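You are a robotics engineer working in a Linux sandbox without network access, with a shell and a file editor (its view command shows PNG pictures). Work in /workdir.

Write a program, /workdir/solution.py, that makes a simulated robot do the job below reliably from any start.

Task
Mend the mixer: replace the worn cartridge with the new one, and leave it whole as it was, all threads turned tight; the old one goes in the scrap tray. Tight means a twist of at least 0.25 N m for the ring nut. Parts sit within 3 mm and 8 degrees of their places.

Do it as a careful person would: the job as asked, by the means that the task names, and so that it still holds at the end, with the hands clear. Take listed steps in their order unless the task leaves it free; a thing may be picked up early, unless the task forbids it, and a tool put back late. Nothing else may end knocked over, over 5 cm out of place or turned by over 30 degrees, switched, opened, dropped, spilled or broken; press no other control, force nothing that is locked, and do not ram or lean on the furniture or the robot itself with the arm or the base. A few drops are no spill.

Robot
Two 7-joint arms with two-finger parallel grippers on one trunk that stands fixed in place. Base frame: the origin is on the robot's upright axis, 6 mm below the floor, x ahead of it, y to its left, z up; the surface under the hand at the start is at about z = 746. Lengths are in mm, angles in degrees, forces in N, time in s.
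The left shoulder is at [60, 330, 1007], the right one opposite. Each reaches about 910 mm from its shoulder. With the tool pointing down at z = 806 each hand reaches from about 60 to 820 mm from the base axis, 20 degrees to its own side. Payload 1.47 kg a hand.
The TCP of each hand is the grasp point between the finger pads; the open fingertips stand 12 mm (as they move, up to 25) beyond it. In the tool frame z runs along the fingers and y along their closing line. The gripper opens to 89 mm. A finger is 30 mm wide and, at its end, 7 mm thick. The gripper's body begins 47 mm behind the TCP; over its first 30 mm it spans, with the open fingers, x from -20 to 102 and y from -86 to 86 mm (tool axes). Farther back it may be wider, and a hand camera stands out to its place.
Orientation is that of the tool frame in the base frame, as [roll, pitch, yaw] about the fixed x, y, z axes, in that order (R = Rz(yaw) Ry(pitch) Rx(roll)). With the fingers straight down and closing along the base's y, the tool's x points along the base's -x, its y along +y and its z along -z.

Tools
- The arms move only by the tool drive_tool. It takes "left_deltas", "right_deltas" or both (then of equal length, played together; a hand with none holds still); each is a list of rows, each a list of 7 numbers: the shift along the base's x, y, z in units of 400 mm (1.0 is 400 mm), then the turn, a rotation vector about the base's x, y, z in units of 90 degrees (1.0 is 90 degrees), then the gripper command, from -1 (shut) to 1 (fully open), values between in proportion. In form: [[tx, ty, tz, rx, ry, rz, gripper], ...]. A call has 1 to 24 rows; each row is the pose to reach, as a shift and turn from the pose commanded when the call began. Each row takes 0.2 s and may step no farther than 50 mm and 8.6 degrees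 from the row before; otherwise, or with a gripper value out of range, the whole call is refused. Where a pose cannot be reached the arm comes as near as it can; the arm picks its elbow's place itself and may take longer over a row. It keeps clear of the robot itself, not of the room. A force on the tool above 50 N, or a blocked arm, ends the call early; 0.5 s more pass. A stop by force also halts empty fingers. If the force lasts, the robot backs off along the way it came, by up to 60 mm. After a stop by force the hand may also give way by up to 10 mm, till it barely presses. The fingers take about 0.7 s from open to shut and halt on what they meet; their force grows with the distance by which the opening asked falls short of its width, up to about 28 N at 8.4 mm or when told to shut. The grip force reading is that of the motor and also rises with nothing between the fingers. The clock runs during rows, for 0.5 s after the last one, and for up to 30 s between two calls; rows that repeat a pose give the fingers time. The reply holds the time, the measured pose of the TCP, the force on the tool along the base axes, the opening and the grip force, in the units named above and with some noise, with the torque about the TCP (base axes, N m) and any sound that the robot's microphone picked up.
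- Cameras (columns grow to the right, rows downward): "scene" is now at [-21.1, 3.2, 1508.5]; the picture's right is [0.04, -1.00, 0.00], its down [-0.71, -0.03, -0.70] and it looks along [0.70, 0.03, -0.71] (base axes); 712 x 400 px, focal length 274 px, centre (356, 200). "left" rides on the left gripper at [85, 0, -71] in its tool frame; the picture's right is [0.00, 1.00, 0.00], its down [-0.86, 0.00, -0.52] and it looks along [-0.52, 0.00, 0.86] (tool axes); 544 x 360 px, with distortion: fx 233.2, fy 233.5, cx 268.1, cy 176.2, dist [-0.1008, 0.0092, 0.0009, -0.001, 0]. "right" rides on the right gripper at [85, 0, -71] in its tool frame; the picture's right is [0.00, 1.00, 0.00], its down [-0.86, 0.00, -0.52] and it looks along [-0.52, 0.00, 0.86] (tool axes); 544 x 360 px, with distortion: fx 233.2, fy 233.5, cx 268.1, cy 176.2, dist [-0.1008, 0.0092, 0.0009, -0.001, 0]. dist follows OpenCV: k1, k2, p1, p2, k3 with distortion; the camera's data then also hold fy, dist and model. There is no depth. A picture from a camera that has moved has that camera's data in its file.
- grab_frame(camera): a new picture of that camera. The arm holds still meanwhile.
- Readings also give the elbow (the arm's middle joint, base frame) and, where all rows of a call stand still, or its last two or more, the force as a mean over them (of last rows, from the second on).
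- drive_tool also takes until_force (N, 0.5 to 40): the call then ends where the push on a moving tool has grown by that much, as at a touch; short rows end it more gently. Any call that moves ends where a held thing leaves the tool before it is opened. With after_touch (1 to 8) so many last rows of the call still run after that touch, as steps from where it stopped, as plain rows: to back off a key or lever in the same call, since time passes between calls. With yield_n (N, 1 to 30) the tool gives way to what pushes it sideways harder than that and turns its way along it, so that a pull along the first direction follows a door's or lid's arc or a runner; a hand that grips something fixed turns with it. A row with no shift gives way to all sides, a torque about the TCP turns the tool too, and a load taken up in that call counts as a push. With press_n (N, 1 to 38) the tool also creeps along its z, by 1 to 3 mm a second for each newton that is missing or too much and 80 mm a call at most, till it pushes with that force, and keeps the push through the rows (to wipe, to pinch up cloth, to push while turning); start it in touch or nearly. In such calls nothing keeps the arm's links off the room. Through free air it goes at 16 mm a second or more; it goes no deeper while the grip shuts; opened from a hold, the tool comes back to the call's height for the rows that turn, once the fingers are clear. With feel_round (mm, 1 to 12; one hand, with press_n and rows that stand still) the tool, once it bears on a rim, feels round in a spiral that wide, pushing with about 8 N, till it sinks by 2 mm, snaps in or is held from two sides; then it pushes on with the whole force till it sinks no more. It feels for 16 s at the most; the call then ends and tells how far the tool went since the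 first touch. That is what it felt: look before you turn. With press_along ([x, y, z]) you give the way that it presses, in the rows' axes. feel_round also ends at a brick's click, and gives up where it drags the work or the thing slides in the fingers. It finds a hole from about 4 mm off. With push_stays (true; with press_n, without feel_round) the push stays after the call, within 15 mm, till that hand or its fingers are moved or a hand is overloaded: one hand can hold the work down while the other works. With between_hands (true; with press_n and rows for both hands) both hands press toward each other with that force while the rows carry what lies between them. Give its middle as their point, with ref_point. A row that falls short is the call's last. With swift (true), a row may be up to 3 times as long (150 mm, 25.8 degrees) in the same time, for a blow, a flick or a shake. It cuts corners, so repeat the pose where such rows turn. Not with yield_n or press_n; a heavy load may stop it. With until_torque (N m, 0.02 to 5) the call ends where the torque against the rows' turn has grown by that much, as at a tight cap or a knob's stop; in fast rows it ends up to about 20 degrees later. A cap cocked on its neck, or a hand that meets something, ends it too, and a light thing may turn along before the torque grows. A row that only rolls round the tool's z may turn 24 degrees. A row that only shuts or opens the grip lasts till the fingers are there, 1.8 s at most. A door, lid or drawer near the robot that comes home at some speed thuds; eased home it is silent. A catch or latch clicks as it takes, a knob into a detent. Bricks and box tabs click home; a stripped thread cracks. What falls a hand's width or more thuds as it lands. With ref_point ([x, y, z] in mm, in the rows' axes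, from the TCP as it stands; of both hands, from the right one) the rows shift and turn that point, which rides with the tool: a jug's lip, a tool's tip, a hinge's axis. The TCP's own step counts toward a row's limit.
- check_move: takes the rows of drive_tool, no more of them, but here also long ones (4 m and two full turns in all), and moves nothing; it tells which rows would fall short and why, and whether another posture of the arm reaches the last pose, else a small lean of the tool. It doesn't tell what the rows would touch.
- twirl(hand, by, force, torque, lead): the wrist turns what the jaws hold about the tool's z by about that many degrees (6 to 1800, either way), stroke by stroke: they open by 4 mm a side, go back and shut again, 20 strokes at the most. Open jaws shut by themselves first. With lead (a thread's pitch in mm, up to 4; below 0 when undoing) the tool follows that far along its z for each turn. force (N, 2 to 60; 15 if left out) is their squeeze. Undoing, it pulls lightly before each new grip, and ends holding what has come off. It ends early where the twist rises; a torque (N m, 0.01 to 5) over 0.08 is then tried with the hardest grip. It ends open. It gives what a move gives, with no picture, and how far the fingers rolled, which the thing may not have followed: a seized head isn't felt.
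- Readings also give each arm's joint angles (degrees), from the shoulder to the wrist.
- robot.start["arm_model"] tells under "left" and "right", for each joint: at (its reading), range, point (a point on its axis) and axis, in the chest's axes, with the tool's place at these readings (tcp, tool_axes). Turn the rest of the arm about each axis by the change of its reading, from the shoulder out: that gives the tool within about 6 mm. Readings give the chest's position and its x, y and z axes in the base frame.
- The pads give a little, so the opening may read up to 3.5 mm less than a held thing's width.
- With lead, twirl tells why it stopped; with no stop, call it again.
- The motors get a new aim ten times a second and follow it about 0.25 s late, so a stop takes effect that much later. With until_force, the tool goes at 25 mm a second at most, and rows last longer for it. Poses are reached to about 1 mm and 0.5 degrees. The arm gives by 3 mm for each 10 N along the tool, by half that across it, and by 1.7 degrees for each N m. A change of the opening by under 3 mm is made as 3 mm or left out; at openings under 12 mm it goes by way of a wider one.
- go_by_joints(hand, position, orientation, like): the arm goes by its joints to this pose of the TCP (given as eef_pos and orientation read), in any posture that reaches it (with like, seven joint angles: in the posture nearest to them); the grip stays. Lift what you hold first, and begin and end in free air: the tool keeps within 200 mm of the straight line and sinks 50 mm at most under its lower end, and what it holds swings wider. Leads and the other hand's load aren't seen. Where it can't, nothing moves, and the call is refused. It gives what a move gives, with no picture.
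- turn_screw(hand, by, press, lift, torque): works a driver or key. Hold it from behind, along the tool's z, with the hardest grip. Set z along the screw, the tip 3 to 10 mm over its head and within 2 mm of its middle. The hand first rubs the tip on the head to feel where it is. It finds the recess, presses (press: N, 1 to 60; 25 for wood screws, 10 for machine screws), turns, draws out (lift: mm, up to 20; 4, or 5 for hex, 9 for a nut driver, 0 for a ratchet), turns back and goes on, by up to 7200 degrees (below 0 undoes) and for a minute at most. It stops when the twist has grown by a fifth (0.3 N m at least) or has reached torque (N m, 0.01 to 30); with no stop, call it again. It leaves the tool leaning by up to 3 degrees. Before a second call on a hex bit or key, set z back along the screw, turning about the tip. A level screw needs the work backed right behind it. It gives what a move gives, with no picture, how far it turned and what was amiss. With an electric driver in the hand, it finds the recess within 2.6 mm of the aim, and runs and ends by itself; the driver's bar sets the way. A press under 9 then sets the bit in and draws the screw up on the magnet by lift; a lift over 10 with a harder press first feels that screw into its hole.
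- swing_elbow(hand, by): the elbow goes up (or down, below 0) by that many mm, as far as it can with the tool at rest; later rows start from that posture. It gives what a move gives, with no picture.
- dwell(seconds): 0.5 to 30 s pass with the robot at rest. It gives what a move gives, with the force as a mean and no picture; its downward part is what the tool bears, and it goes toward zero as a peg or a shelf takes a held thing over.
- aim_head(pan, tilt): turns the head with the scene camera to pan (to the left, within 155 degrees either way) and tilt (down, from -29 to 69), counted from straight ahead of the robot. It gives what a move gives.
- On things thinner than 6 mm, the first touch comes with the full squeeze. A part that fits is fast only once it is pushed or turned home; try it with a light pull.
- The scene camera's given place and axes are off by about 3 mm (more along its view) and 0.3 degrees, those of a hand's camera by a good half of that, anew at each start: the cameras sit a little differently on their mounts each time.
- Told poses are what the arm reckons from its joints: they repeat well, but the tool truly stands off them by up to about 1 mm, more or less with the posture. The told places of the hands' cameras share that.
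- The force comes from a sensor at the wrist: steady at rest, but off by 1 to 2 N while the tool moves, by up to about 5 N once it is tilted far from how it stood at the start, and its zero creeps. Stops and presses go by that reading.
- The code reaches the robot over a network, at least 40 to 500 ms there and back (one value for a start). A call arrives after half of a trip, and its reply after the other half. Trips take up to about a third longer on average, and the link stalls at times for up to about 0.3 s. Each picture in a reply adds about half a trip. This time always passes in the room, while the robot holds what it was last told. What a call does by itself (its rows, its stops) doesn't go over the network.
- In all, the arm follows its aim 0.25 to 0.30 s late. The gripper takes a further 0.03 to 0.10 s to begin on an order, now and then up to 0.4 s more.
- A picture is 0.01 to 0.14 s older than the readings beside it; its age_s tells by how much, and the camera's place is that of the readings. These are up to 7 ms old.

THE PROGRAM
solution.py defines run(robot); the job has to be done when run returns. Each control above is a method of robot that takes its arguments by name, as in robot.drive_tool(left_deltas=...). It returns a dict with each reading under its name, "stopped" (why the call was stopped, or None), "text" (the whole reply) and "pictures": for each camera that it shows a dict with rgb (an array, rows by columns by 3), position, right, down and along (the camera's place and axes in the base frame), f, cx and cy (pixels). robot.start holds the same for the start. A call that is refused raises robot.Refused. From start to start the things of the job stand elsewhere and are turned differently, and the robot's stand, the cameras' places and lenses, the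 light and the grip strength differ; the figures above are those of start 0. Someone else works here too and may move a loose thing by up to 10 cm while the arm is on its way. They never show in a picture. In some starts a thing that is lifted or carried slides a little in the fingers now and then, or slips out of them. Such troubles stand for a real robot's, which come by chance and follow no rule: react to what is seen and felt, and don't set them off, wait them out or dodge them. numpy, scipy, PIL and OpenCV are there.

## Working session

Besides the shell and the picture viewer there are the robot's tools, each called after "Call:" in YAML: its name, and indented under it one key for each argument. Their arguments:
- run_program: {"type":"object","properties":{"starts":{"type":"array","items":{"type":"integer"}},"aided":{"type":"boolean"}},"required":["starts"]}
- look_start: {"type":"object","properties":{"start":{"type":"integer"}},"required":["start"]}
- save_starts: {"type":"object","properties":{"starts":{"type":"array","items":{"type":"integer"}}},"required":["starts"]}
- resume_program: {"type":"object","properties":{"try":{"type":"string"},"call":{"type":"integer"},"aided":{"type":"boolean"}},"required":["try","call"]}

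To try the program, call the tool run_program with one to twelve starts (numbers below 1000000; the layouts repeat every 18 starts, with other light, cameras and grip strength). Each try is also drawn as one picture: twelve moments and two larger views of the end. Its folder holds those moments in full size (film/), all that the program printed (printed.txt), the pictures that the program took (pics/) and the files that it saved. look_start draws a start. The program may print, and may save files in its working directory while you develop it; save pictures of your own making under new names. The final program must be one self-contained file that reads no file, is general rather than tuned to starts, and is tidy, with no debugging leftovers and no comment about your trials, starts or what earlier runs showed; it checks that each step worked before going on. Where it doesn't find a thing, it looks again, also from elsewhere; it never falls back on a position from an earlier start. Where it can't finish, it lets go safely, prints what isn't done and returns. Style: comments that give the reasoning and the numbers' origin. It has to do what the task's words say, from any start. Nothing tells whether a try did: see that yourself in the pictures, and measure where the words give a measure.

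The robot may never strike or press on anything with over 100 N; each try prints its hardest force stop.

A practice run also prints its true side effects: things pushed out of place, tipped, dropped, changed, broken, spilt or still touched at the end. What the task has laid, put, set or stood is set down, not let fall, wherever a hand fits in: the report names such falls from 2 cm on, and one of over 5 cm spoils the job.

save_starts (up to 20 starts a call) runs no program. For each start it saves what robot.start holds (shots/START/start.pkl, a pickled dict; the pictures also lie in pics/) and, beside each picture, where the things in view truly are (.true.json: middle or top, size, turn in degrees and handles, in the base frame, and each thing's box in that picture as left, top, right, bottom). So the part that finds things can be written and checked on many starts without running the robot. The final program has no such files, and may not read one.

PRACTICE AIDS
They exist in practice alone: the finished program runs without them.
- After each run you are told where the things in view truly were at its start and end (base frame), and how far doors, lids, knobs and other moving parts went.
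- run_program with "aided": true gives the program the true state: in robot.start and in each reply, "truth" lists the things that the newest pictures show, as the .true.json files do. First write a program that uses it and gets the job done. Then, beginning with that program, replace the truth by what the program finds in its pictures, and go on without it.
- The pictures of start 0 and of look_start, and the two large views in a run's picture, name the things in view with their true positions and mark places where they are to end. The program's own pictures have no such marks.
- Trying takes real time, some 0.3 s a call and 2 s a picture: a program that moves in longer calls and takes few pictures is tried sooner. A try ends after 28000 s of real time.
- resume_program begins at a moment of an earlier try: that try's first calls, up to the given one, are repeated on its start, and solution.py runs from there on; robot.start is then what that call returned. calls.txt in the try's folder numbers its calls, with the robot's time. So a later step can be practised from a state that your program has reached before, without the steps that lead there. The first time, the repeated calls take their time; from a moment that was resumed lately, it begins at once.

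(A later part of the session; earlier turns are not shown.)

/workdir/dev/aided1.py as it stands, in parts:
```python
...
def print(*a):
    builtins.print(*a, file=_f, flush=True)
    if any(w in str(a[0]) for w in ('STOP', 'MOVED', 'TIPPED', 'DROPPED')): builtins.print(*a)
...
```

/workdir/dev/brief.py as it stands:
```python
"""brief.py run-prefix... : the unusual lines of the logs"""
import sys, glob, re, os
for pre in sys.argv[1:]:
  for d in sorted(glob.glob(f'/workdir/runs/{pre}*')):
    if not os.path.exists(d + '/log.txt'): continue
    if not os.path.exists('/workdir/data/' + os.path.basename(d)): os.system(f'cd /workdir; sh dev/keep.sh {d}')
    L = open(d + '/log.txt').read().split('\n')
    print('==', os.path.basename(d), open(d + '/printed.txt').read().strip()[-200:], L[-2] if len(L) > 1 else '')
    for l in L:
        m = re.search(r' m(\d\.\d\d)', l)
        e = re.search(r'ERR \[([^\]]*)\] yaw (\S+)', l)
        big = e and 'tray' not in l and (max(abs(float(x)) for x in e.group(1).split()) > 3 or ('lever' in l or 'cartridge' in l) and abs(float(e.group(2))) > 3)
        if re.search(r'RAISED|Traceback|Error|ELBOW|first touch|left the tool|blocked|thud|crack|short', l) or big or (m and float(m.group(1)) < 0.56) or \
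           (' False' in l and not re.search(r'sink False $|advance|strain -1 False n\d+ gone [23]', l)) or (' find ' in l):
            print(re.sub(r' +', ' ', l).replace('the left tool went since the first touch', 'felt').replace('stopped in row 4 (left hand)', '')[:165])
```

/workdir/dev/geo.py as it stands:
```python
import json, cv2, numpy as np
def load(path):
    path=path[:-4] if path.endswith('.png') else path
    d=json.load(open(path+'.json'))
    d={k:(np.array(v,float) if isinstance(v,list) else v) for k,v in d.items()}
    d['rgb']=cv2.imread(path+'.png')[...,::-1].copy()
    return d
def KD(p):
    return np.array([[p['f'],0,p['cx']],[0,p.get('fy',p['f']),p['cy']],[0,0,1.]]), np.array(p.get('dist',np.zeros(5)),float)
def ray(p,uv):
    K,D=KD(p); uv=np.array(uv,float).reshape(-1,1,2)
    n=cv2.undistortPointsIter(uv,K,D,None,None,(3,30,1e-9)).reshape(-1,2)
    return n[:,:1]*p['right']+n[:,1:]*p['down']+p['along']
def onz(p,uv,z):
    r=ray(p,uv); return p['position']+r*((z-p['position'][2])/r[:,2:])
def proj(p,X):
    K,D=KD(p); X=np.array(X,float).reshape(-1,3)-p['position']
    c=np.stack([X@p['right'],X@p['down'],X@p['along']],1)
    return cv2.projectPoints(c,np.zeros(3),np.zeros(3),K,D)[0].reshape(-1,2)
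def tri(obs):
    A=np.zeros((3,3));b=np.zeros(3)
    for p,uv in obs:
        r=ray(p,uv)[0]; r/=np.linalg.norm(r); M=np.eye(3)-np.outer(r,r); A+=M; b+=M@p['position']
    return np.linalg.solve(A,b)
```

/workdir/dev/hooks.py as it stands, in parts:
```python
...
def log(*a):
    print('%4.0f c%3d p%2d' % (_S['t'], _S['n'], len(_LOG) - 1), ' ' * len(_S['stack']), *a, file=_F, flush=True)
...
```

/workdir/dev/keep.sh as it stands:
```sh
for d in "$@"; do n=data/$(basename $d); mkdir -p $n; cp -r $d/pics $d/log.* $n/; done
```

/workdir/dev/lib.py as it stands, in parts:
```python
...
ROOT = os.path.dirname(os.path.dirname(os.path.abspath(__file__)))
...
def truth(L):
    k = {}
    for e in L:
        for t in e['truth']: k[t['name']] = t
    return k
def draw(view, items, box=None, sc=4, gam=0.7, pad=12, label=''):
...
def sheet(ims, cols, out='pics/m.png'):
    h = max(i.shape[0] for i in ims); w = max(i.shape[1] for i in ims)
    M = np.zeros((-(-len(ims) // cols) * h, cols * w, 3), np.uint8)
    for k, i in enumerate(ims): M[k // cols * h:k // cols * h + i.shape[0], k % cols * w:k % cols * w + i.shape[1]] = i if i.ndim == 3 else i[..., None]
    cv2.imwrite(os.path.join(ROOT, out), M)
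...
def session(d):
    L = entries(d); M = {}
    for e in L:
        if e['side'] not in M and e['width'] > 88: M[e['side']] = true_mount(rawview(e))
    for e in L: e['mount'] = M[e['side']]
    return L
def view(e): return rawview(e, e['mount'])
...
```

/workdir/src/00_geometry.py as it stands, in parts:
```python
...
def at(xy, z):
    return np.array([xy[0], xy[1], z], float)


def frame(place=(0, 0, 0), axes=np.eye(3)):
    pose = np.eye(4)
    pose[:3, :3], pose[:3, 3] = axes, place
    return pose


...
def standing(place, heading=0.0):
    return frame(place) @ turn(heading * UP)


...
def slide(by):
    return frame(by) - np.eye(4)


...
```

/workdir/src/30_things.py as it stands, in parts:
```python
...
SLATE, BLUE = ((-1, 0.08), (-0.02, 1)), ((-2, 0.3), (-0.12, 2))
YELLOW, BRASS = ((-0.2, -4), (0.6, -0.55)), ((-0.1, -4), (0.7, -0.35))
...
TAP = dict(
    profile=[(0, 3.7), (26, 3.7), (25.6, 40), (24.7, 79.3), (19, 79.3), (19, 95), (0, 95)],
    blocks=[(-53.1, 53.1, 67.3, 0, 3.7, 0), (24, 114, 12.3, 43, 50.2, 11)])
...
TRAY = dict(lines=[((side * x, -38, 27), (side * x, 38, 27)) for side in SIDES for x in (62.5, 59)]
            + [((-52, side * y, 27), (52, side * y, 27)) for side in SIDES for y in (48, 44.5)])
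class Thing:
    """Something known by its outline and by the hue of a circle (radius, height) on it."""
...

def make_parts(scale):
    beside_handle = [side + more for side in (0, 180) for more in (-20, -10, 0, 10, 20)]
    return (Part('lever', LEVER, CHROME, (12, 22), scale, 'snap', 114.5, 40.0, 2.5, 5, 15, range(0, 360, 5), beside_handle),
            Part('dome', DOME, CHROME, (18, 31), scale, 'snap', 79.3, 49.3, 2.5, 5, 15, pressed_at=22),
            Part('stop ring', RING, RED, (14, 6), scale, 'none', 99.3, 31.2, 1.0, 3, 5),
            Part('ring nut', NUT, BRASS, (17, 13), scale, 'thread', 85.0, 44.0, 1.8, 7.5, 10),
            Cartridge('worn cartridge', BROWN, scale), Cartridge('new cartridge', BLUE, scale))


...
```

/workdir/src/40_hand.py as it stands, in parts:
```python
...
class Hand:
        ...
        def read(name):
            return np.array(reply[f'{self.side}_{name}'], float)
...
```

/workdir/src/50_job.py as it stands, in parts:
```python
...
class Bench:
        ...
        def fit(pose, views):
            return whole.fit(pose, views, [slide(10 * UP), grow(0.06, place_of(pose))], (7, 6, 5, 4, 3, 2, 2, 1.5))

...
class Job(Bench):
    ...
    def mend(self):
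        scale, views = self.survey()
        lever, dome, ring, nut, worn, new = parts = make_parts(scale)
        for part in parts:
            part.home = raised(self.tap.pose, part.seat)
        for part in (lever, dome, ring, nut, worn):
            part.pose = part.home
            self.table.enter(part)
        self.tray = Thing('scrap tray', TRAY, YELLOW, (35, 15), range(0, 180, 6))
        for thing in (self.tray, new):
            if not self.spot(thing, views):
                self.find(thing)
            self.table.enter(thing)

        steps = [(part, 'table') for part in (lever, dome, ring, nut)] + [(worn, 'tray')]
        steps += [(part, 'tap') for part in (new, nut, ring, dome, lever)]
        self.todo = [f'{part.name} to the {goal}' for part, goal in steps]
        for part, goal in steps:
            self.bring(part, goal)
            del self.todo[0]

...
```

```bash
cd /workdir && python3 dev/brief.py 027
```

```text
== 027_start145   614 c267 p46  END cpu 46
 303 c111 p17 check scrap tray True m0.53 [614. -82.5 743.9] h-5.7 t0.0 ERR [ 3. 0.5 14.9] yaw 89.3 truetilt 0 
 308 c114 p18 check scrap tray True m0.50 [627.8 -65.5 743.9] h84.8 t0.0 ERR [16.8 17.5 14.9] yaw 179.8 truetilt 0 
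 308 c114 p18 set_down worn cartridge False 
 311 c116 p19 check scrap tray False m0.50 [627.8 -65.5 743.9] h84.8 t0.0 ERR [16.8 17.5 14.9] yaw 179.8 truetilt 0 
 318 c120 p21 find scrap tray None m0.77 [614.3 -81.9 743.9] h174.8 t0.0 ERR [ 3.3 1.1 14.9] yaw -90.2 truetilt 0 
 318 c120 p21 set_down worn cartridge False 
 323 c122 p22 check scrap tray False m0.77 [614.3 -81.9 743.9] h174.8 t0.0 ERR [ 3.3 1.1 14.9] yaw -90.2 truetilt 0 
 330 c126 p24 find scrap tray None m0.78 [614. -82. 743.9] h-5.7 t0.0 ERR [ 3. 1. 14.9] yaw 89.3 truetilt 0 
 339 c129 p25 check scrap tray True m0.52 [613.5 -82.3 743.9] h-5.4 t0.0 ERR [ 2.5 0.7 14.9] yaw 89.6 truetilt 0 
 341 c132 p26 check worn cartridge True m0.76 [614.1 -81.4 747.4] h157.7 t0.0 ERR [1.8 1.2 1. ] yaw -3.3 truetilt 0 
 526 c201 p37 said: felt: [1.7, -0.9, -0.6]
== 027_start146   615 c280 p54  END cpu 49
 141 c 61 p12 check dome False m0.70 [529.5 298.8 735.9] h177.5 t0.0 ERR [ 1.5 -1.2 -0.3] yaw -0.5 truetilt 0 
 147 c 65 p14 find dome None m0.61 [527.5 299.8 734.7] h177.5 t3.7 ERR [ 0.4 -0.7 -1.5] yaw -0.5 truetilt 0 
 315 c121 p20 check scrap tray False m0.58 [568.7 45.6 735.9] h94.6 t0.0 ERR [ 0.7 -2.4 13.9] yaw -90.4 truetilt 0 
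 322 c125 p22 find scrap tray None m0.76 [566.4 48.6 735.9] h94.8 t0.0 ERR [-1.6 0.6 13.9] yaw -90.2 truetilt 0 
 322 c125 p22 set_down worn cartridge False 
 331 c129 p24 check scrap tray True m0.51 [568.7 49. 735.9] h94.8 t0.0 ERR [ 0.7 1. 13.9] yaw -90.2 truetilt 0 
 334 c132 p25 check worn cartridge True m0.71 [567.2 47.8 739.4] h152.8 t0.0 ERR [-0. -0.6 -0.5] yaw -3.2 truetilt 0 
 503 c206 p38 check dome False m0.88 [527.5 299.8 734.7] h177.5 t3.7 ERR [ 0.4 -0.7 -1.5] yaw -0.5 truetilt 0 
 508 c210 p40 find dome None m0.63 [528. 298.2 735.5] h177.5 t2.4 ERR [ 0.7 -1.5 -0.7] yaw -0.5 truetilt 0 
 508 c210 p40 pick_up dome False 
 514 c212 p41 check dome False m0.63 [528. 298.2 735.5] h177.5 t2.4 ERR [ 0.7 -1.5 -0.7] yaw -0.5 truetilt 0 
 519 c216 p43 find dome None m0.64 [527.6 298.3 736.1] h177.5 t3.0 ERR [ 0.4 -1.4 -0.1] yaw -0.5 truetilt 0 
 519 c216 p43 pick_up dome False 
 525 c218 p44 check dome False m0.64 [527.6 298.3 736.1] h177.5 t3.0 ERR [ 0.4 -1.4 -0.1] yaw -0.5 truetilt 0 
 530 c222 p46 find dome None m0.61 [528.1 298.7 735.4] h177.5 t1.7 ERR [ 0.6 -1.3 -0.8] yaw -0.5 truetilt 0 
 530 c222 p46 pick_up dome False 
 591 c260 p53 said: felt: [-1.8, 0.9, -13.0] | : it sank and bears again, or is held from two sides; the commanded pose is now
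== 027_start147 W', self.joints, self.spare_reach(self.pose).round(1))
                                                        ^^^^^^^^^^^^^^^^^^^^^^^^^^^^^^^^^
AttributeError: 'float' object has no attribute 'round'   56 c 20 p 6  END cpu 11
 56 c 20 p 6 said: left hand out of reach, approached as far as the arm can: row 19 (row 19: the arm is stretched; short by 2.0 mm and 7.0 degrees)
 56 c 20 p 6 measure_tap RAISED AttributeError("'float' object has no attribute 'round'")
 56 c 20 p 6 survey RAISED AttributeError("'float' object has no attribute 'round'")
 56 c 20 p 6 Traceback (most recent call last):
 if self.joints[3] < 27: log(' ELBOW', self.joints, self.spare_reach(self.pose).round(1))
AttributeError: 'float' object has no attribute 'round'
== 027_start148 W', self.joints, self.spare_reach(self.pose).round(1))
                                                        ^^^^^^^^^^^^^^^^^^^^^^^^^^^^^^^^^
AttributeError: 'float' object has no attribute 'round'   55 c 20 p 6  END cpu 6
 55 c 20 p 6 said: left hand out of reach, approached as far as the arm can: row 11 (row 11: the arm is stretched; short by 2.0 mm and 4.0 degrees)
 55 c 20 p 6 measure_tap RAISED AttributeError("'float' object has no attribute 'round'")
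 55 c 20 p 6 survey RAISED AttributeError("'float' object has no attribute 'round'")
 55 c 20 p 6 Traceback (most recent call last):
 if self.joints[3] < 27: log(' ELBOW', self.joints, self.spare_reach(self.pose).round(1))
AttributeError: 'float' object has no attribute 'round'
== 027_start149  1018 c499 p105  END cpu 63
 72 c 25 p 8 spot new cartridge True m0.58 [549.5 -19. 734.3] h58.6 t2.2 ERR [ 0.3 1.1 -1.2] yaw -3.4 truetilt 0 (19s cpu)
 175 c 73 p12 said: heard: thud | stopped in row 10 (left hand): the held thing left the tool; the commanded pose is now the measured one
 175 c 73 p12 set_down stop ring RAISED Lost()
 175 c 73 p12 advance stop ring RAISED Lost()
 181 c 77 p14 find stop ring None m0.91 [566.4 101.3 744.1] h-178.9 t178.3 ERR [0.3 0.2 1.1] yaw 0.1 truetilt 0 
 379 c129 p21 check new cartridge True m0.73 [550.3 -19.1 734.9] h67.1 t0.0 ERR [-0.1 0.1 -0.5] yaw 5.1 truetilt 0 
 424 c160 p24 check ring nut False m0.73 [470. 140.9 735.9] h-178.9 t0.0 ERR [ 81. -55.1 0.3] yaw 178.1 truetilt 0 
 430 c164 p26 find ring nut None m0.96 [389.1 197.1 735.5] h-178.9 t3.0 ERR [ 0.5 1. -0.1] yaw 178.1 truetilt 0 
 430 c164 p26 pick_up ring nut False 
 445 c172 p28 said: heard: thud | stopped in row 9 (left hand): the held thing left the tool; the commanded pose is now the measured one
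 445 c172 p28 put_on ring nut RAISED Lost()
 445 c172 p28 advance ring nut RAISED Lost()
 451 c176 p30 find ring nut None m0.92 [388.7 196.2 735.7] h-178.9 t3.4 ERR [0.1 1.1 0.1] yaw 173.1 truetilt 0 
 748 c327 p66 check stop ring False m0.88 [515.4 60.3 751.9] h-178.9 t90.0 ERR [ 1.3 -1.6 -0.1] yaw -179.9 truetilt 90 
 754 c331 p68 find stop ring None m0.70 [514.3 63.8 752.5] h1.3 t90.4 ERR [0.3 1.9 0.5] yaw 0.3 truetilt 90 
 821 c387 p84 check stop ring False m0.89 [515.3 60.4 751.9] h-178.9 t90.0 ERR [ 2.3 6.5 -0.1] yaw -179.9 truetilt 90 
 828 c391 p86 find stop ring None m0.70 [522.1 55.4 751.9] h1.4 t89.7 ERR [ 1.1 1.3 -0.1] yaw 0.4 truetilt 90 
 832 c392 p86 said: left hand out of reach, approached as far as the arm can: row 10 (row 10: joint 6, 7 at its end (1 is at the shoulder); short by 3.0 mm and 4.0 d
 909 c429 p93 said: felt: [0.6, -0.3, -0.8]
 916 c434 p95 check dome False m0.92 [523.4 249.1 735.9] h-178.9 t0.0 ERR [0.4 0.1 0.4] yaw 0.1 truetilt 0 
 922 c438 p97 find dome None m0.70 [523.2 249.9 734.9] h-178.9 t0.7 ERR [ 0.4 0.9 -0.6] yaw 0.1 truetilt 0 
 922 c438 p97 pick_up dome False 
 927 c440 p98 check dome True m0.54 [522.5 249.2 734.9] h-178.9 t0.7 ERR [-0.3 0.2 -0.6] yaw 0.1 truetilt 0 
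 954 c453 p100 said: felt: [1.1, 0.0, -0.1] | : it sank and bears again, or is held from two sides; the commanded pose is now t
== 027_start150 W', self.joints, self.spare_reach(self.pose).round(1))
                                                        ^^^^^^^^^^^^^^^^^^^^^^^^^^^^^^^^^
AttributeError: 'float' object has no attribute 'round'  467 c157 p32  END cpu 44
 77 c 24 p 8 spot new cartridge True m0.65 [766.1 84. 732.9] h-47.0 t2.0 ERR [0.8 2. 3.1] yaw 0.0 truetilt 0 (14s cpu)
 169 c 65 p12 check dome False m0.72 [517.6 318. 730.5] h179.6 t0.0 ERR [ 0.6 -0. -0.2] yaw 0.6 truetilt 0 
 176 c 69 p14 find dome None m0.60 [516. 319.1 729.3] h179.6 t1.7 ERR [-0.4 1.1 -1.3] yaw 0.6 truetilt 0 
 397 c127 p19 check scrap tray True m0.53 [533. 156.4 730.5] h49.3 t0.0 ERR [ 2. 2.4 14.5] yaw 89.3 truetilt 0 
 402 c129 p20 check scrap tray False m0.53 [533. 156.4 730.5] h49.3 t0.0 ERR [ 2. 2.4 14.5] yaw 89.3 truetilt 0 
 410 c133 p22 find scrap tray None m0.81 [529.7 153.8 730.5] h50.1 t0.0 ERR [-1.3 -0.2 14.5] yaw 90.1 truetilt 0 
 410 c133 p22 set_down worn cartridge False 
 416 c135 p23 check scrap tray True m0.54 [533.2 156.5 730.5] h49.2 t0.0 ERR [ 2.2 2.5 14.5] yaw 89.2 truetilt 0 
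 421 c137 p24 check scrap tray False m0.54 [533.2 156.5 730.5] h49.2 t0.0 ERR [ 2.2 2.5 14.5] yaw 89.2 truetilt 0 
 430 c141 p26 find scrap tray None m0.80 [529.6 153.7 730.5] h50.0 t0.0 ERR [-1.4 -0.3 14.5] yaw 90.0 truetilt 0 
 430 c141 p26 set_down worn cartridge False 
 436 c143 p27 check scrap tray True m0.52 [530.5 153.8 730.5] h49.3 t0.0 ERR [-0.5 -0.2 14.5] yaw 89.3 truetilt 0 
 442 c146 p28 check scrap tray True m0.50 [526.2 163.9 730.5] h140.1 t0.0 ERR [-4.8 9.9 14.5] yaw -179.9 truetilt 0 
 455 c152 p30 check new cartridge True m0.64 [763.1 82.7 732.9] h43.4 t2.0 ERR [-2.1 2.6 3.1] yaw 90.4 truetilt 0 
 455 c152 p30 pick_up new cartridge False 
 459 c154 p31 check new cartridge True m0.59 [763.5 84.5 732.9] h-56.4 t2.0 ERR [-1.9 2.6 3.1] yaw -9.4 truetilt 0 
 459 c154 p31 pick_up new cartridge False 
 463 c156 p32 check new cartridge True m0.64 [759.9 84. 732.9] h-34.3 t0.0 ERR [-4. 2.3 3.1] yaw 12.7 truetilt 0 
 463 c156 p32 pick_up new cartridge False 
 467 c157 p32 said: left hand out of reach, approached as far as the arm can: row 7 (row 7: the arm is stretched; short by 2.0 mm and 7.0 degrees)
 467 c157 p32 pick_up new cartridge RAISED AttributeError("'float' object has no attribute 'round'")
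 467 c157 p32 advance new cartridge RAISED AttributeError("'float' object has no attribute 'round'")
 467 c157 p32 bring new cartridge RAISED AttributeError("'float' object has no attribute 'round'")
 467 c157 p32 Traceback (most recent call last):
 if self.joints[3] < 27: log(' ELBOW', self.joints, self.spare_reach(self.pose).round(1))
AttributeError: 'float' object has no attribute 'round'
```

```bash
cd /workdir && sed -i 's/self.spare_reach(self.pose).round(1)/round(self.spare_reach(self.pose), 1)/' dev/hooks.py && cat dev/data.py dev/models.py dev/t5.py | head -120; python3 - <<'E'
import json
for d in ('026_start144','027_start145','027_start146','027_start149','027_start150'):
    L=json.load(open(f'/workdir/data/{d}/log.json'))
    k={}
    for e in L:
        for t in e['truth']: k[t['name']]=t
    print(d, round(L[-1]['scale'],4), round(L[-1]['level'],1), {n[:9]:(t.get('size'),t.get('tilt')) for n,t in k.items() if n not in('leaflet','scrap')})
print(k['hot stop ring'])
E
```

```text
import json,glob,sys,os
sys.path.insert(0,os.path.dirname(__file__))
from geo import *
def entries(d):
    L=json.load(open(d+'/log.json'))
    F=sorted(f for f in glob.glob(d+'/pics/*.png') if not os.path.basename(f).startswith('000'))
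    F.sort(key=lambda f:int(os.path.basename(f).split('_')[0]))
    assert len(F)>=len(L),(len(F),len(L))
    for e,f in zip(L,F):
        e['file']=f; e['place']=np.array(e['place']); e['axes']=np.array(e['axes'])
    return L
def pick(d,tag): return [e for e in entries(d) if e['tag']==tag]
RUNS=['runs/018_start1']+['runs/019_start%d'%s for s in (2,3,5,6,7,8,9)]
if __name__=='__main__':
    out=[]
    for d in sys.argv[1].split(','):
        d=[r for r in sorted(glob.glob('data/*'+d)) if os.path.exists(r+'/log.json')][-1]
        for tag in sys.argv[2:]:
            k=0
            if '#' in tag: tag,k=tag.split('#'); k=int(k)
            p=pick(d,tag); out.append(p[k]['file'] if len(p)>k else 'shots/0/pics/000_left.png')
    print(' '.join(out))
from lib import *
def o(p): return type('o',(),p)
def lever(p,s=1):
    g=o(p); return Shape([(0,0),(g.r0,0),(g.r1,g.hs),(g.r2,g.h2),(g.rt,g.ht),(g.rg,g.ht),(g.rg,g.ht+.05),(0,g.ht+.05)],[(19,g.hx,g.hw,g.hz-g.hth,g.hz,g.he-g.hz)],scale=s)
def dome(p,s=1):
    g=o(p); return Shape([(22,0),(g.r0,0),(g.r0,g.h1),(g.r2,g.h2),(g.r3,g.h3),(g.r4,g.h4),(g.rh,g.ht),(19,27),(21.5,20)],scale=s)
def ring(p,s=1):
    g=o(p); return Shape([(g.ri,0),(g.ro,0),(g.ro,g.h),(g.ri,g.h)],scale=s)
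def nut(p,s=1):
    g=o(p); return Shape([(19,0),(g.ro,0),(g.ro,g.h),(g.ri,g.h),(g.ri,g.h-g.t),(19,g.h-g.t)],scale=s)
def cart(p,s=1):
    g=o(p); return Shape([(0,0),(g.rb,0),(g.rb,g.hw),(g.rb+.05,g.hw),(g.rb,g.hs),(g.rn,g.hs),(g.rn,g.hn),(0,g.hn)],[(-g.q,g.q,g.q,g.hn,g.ht,0),(16,g.lr,g.lw,g.l0,g.l1,0)],scale=s)
MK={'tap lever':(lever,dict(r0=20,r1=20,hs=19,r2=19.3,h2=22,rt=17.4,ht=23.9,rg=6.55,hx=77,hw=9.4,hz=19.3,hth=3,he=27)),
'dome cover':(dome,dict(r0=24.65,h1=21,r2=23.5,h2=27,r3=20.5,h3=31.5,r4=16,h4=33.8,rh=12,ht=34.4)),
'hot stop ring':(ring,dict(ri=12,ro=15.4,h=7.7)),
'ring nut':(nut,dict(ro=21.8,h=14.3,ri=12.3,t=3)),
'worn cartridge':(cart,dict(rb=16.5,hw=3,hs=36.5,rn=11.45,hn=51.5,q=4.5,ht=69.7,lr=19.5,lw=2.5,l0=22,l1=34))}
MK['new cartridge']=MK['worn cartridge']
def tpose(t,s):
    h=t['yaw']-90; P=standing(at(t['centre'],t['foot_top_z'][0]),h)
    return P@frame([-{'tap lever':29.2*s,'worn cartridge':1.5,'new cartridge':1.5}.get(t['name'],0),0,0])
from models import *
L=session('data/021_start0'); ims=[]
keys={'tap lever':'r0 r1 r2 hs rt ht rg hx hw he hz hth','dome cover':'rh r0 h1 r2 r3 h3 h4 ht','hot stop ring':'ri ro h','ring nut':'ro ri h t','worn cartridge':'q ht hn rn hs rb hw lw lr l0 l1'}
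for n,(mk,p) in list(MK.items())[:5]:
    D=[]
    for e in L:
        if e['tag'] in [t+' '+n for t in ('approach','aroundtable','set','overset','grippedtable')] or (n=='worn cartridge' and e['tag'] in('calib','around dome cover','seat','mixer')):
            t=[t for t in e['truth'] if t['name']==(n if n in e['tag'] else 'new cartridge')]
            if t: D.append([view(e),raised(tpose(t[0],1),0.3)])
    for it in range(3):
        S=mk(p); E=[]
        obs=[]
        for v,P in D:
            Q,q=S.fit(P,[v],[slide(2*X),slide(2*Y),swing(3*UP,place_of(P))]); E.append([*(Q-P)[:2,3],q]); obs.append((v,Q))
        p=tune(mk,p,obs,keys[n].split(),*[(1.5,.3),(1,.2),(.5,.1)][it])
    print(n,{k:float(v) for k,v in p.items()}); print(np.array(E).T)
    ims+=[draw(v,[(mk(p),Q)],sc=3.2,pad=6) for v,Q in (obs[:2] if n!='worn cartridge' else obs[1:11])]
sheet(ims,6)
026_start144 0.9946 747.0 {'new cartr': ([33.0, 36.0, 70.0], 0), 'dome cove': ([49.0, 49.0, 34.0], 0), 'tap lever': ([40.0, 98.0, 28.0], 0), 'scrap tra': ([128.0, 96.0, 27.0], 0), 'hose clip': ([40.0, 48.0, 12.0], 0), 'hot stop ': ([31.0, 31.0, 8.0], 0), 'ring nut': ([44.0, 44.0, 14.0], 0), 'worn cart': ([33.0, 36.0, 70.0], 0)}
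027_start145 1.0508 743.9 {'new cartr': ([35.0, 38.0, 74.0], 0), 'dome cove': ([52.0, 52.0, 36.0], 0), 'tap lever': ([42.0, 104.0, 30.0], 0), 'scrap tra': ([122.0, 94.0, 27.0], 0), 'hose clip': ([43.0, 51.0, 13.0], 0), 'torch': ([171.0, 45.0, 45.0], 0), 'hot stop ': ([33.0, 33.0, 8.0], 0), 'ring nut': ([46.0, 46.0, 15.0], 0), 'worn cart': ([35.0, 38.0, 74.0], 0)}
027_start146 0.9776 735.9 {'new cartr': ([33.0, 35.0, 68.0], 0), 'dome cove': ([48.0, 48.0, 34.0], 0), 'tap lever': ([39.0, 96.0, 28.0], 0), 'hose clip': ([40.0, 47.0, 12.0], 0), 'scrap tra': ([127.0, 92.0, 27.0], 0), 'hot stop ': ([31.0, 31.0, 7.0], 0), 'ring nut': ([43.0, 43.0, 14.0], 0), 'worn cart': ([33.0, 35.0, 68.0], 0)}
027_start149 1.0217 735.9 {'new cartr': ([34.0, 37.0, 72.0], 0), 'dome cove': ([50.0, 50.0, 35.0], 0), 'tap lever': ([41.0, 101.0, 29.0], 0), 'hose clip': ([41.0, 48.0, 12.0], 0), 'scrap tra': ([120.0, 100.0, 26.0], 0), 'torch': ([170.0, 45.0, 45.0], 0), 'hot stop ': ([32.0, 32.0, 8.0], 0), 'ring nut': ([45.0, 45.0, 15.0], 0), 'worn cart': ([34.0, 37.0, 72.0], 0)}
027_start150 1.008 730.5 {'new cartr': ([34.0, 36.0, 70.0], 0), 'dome cove': ([49.0, 49.0, 35.0], 0), 'tap lever': ([40.0, 99.0, 29.0], 0), 'scrap tra': ([121.0, 96.0, 26.0], 0), 'hose clip': ([41.0, 48.0, 12.0], 0), 'hot stop ': ([32.0, 32.0, 8.0], 0), 'ring nut': ([44.0, 44.0, 14.0], 0), 'worn cart': ([34.0, 36.0, 70.0], 0), 'torch': ([179.0, 48.0, 48.0], 0)}
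{'name': 'hot stop ring', 'centre': [584.0, -1.0, 734.0], 'size': [32.0, 32.0, 8.0], 'yaw': -91.0, 'tilt': 0, 'foot_top_z': [730.0, 738.0]}
```

```bash
cd /workdir && cat >> dev/lib.py <<'E'
NAMES = {'lever': 'tap lever', 'dome': 'dome cover', 'stop ring': 'hot stop ring'}
def things(L):
    s = L[-1]['scale']; T = {p.name: p for p in make_parts(s)}
    T['tap'] = Thing('tap', TAP, SLATE, (48, 4), (), s); T['scrap tray'] = make_tray()
    return T
def true_pose(thing, t):
    P = standing(at(t['centre'], t['foot_top_z'][0]), t['yaw'] - 90 * (thing.name != 'scrap tray'))
    pts = thing.shape.points
    return P @ frame(-at((pts.min(0) + pts.max(0)) / 2, 0))
def seen_truth(e, name): return next((t for t in e['truth'] if t['name'] == NAMES.get(name, name)), None)
def runs(*pre): return [d for p in pre for d in sorted(glob.glob(ROOT + f'/data/{p}*'))]
E
python3 - <<'E'
import re
s=open('/workdir/src/30_things.py').read()
s=s.replace("def make_parts(scale):","def make_tray():\n    return Thing('scrap tray', TRAY, YELLOW, (35, 15), range(0, 180, 6))\n\n\ndef make_parts(scale):")
open('/workdir/src/30_things.py','w').write(s)
s=open('/workdir/src/50_job.py').read()
s=s.replace("Thing('scrap tray', TRAY, YELLOW, (35, 15), range(0, 180, 6))","make_tray()")
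open('/workdir/src/50_job.py','w').write(s)
E
cat > dev/t8.py <<'E'
from lib import *
name=sys.argv[1]; ims=[]
for d in runs('026','027'):
    L=session(d)
    if not L[-1]['scale']: continue
    T=things(L)[name]; n=0
    for k,e in enumerate(L):
        t=seen_truth(e,name)
        if t and name in e['tag'] and 'find' not in e['tag'] and n<int(sys.argv[2]) and not e['load']:
            v=view(e); P,m=T.fit(true_pose(T,t),[v]); m0=T.shape.fit(P,[v],[slide(X)],(1.5,))[1]; n+=1
            ims+= [draw(v,[(T.shape,P)],sc=3,label=f'{d[-3:]} {k} {m:.2f} {m0:.2f}',pad=6)]
sheet(ims,5)
E
python3 dev/t8.py dome 3
```

```text
(no output)
```

View /workdir/pics/m.png

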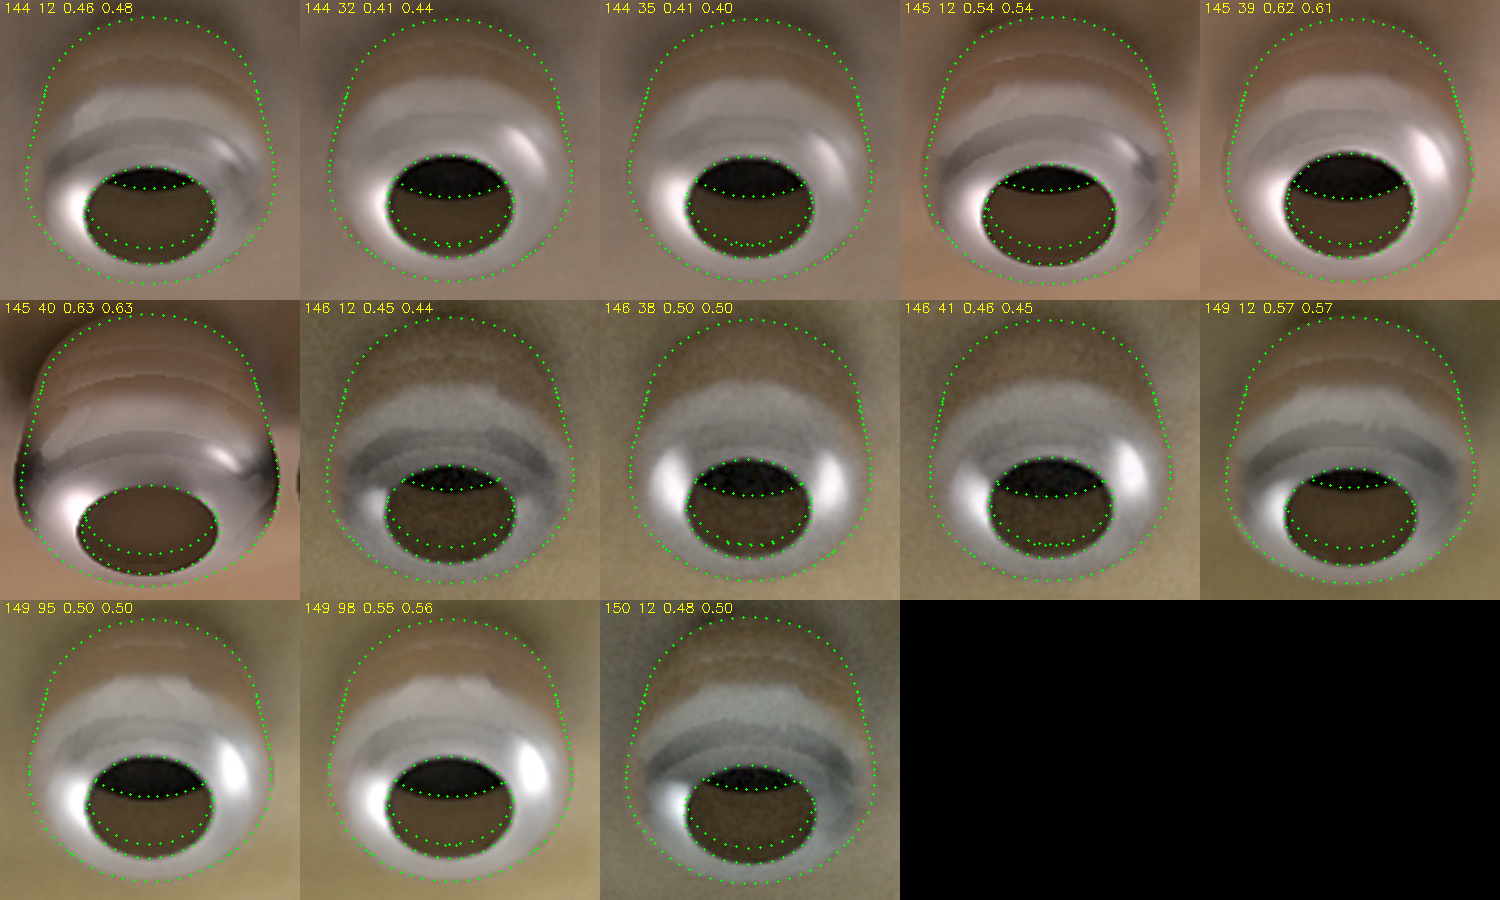

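```bash
cd /workdir && cat > dev/t9.py <<'E'
from lib import *
ims=[]
for d in runs('026','027'):
    L=session(d)
    if not L[-1]['scale']: continue
    T=things(L)['scrap tray']; n=0; t=truth(L)['scrap tray']
    for k,e in enumerate(L):
        if 'set_down worn' in e['tag'] and 'find' not in e['tag'] and n<2 and e['load']:
            v=view(e); P,m=T.fit(true_pose(T,t),[v]); n+=1
            ims+= [draw(v,[(T.shape,P)],box=(0,0,544,360),sc=0.9,label=f'{d[-3:]} {k} {m:.2f}')]
sheet(ims[:9],3)
E
python3 dev/t9.py
```

```text
(no output)
```

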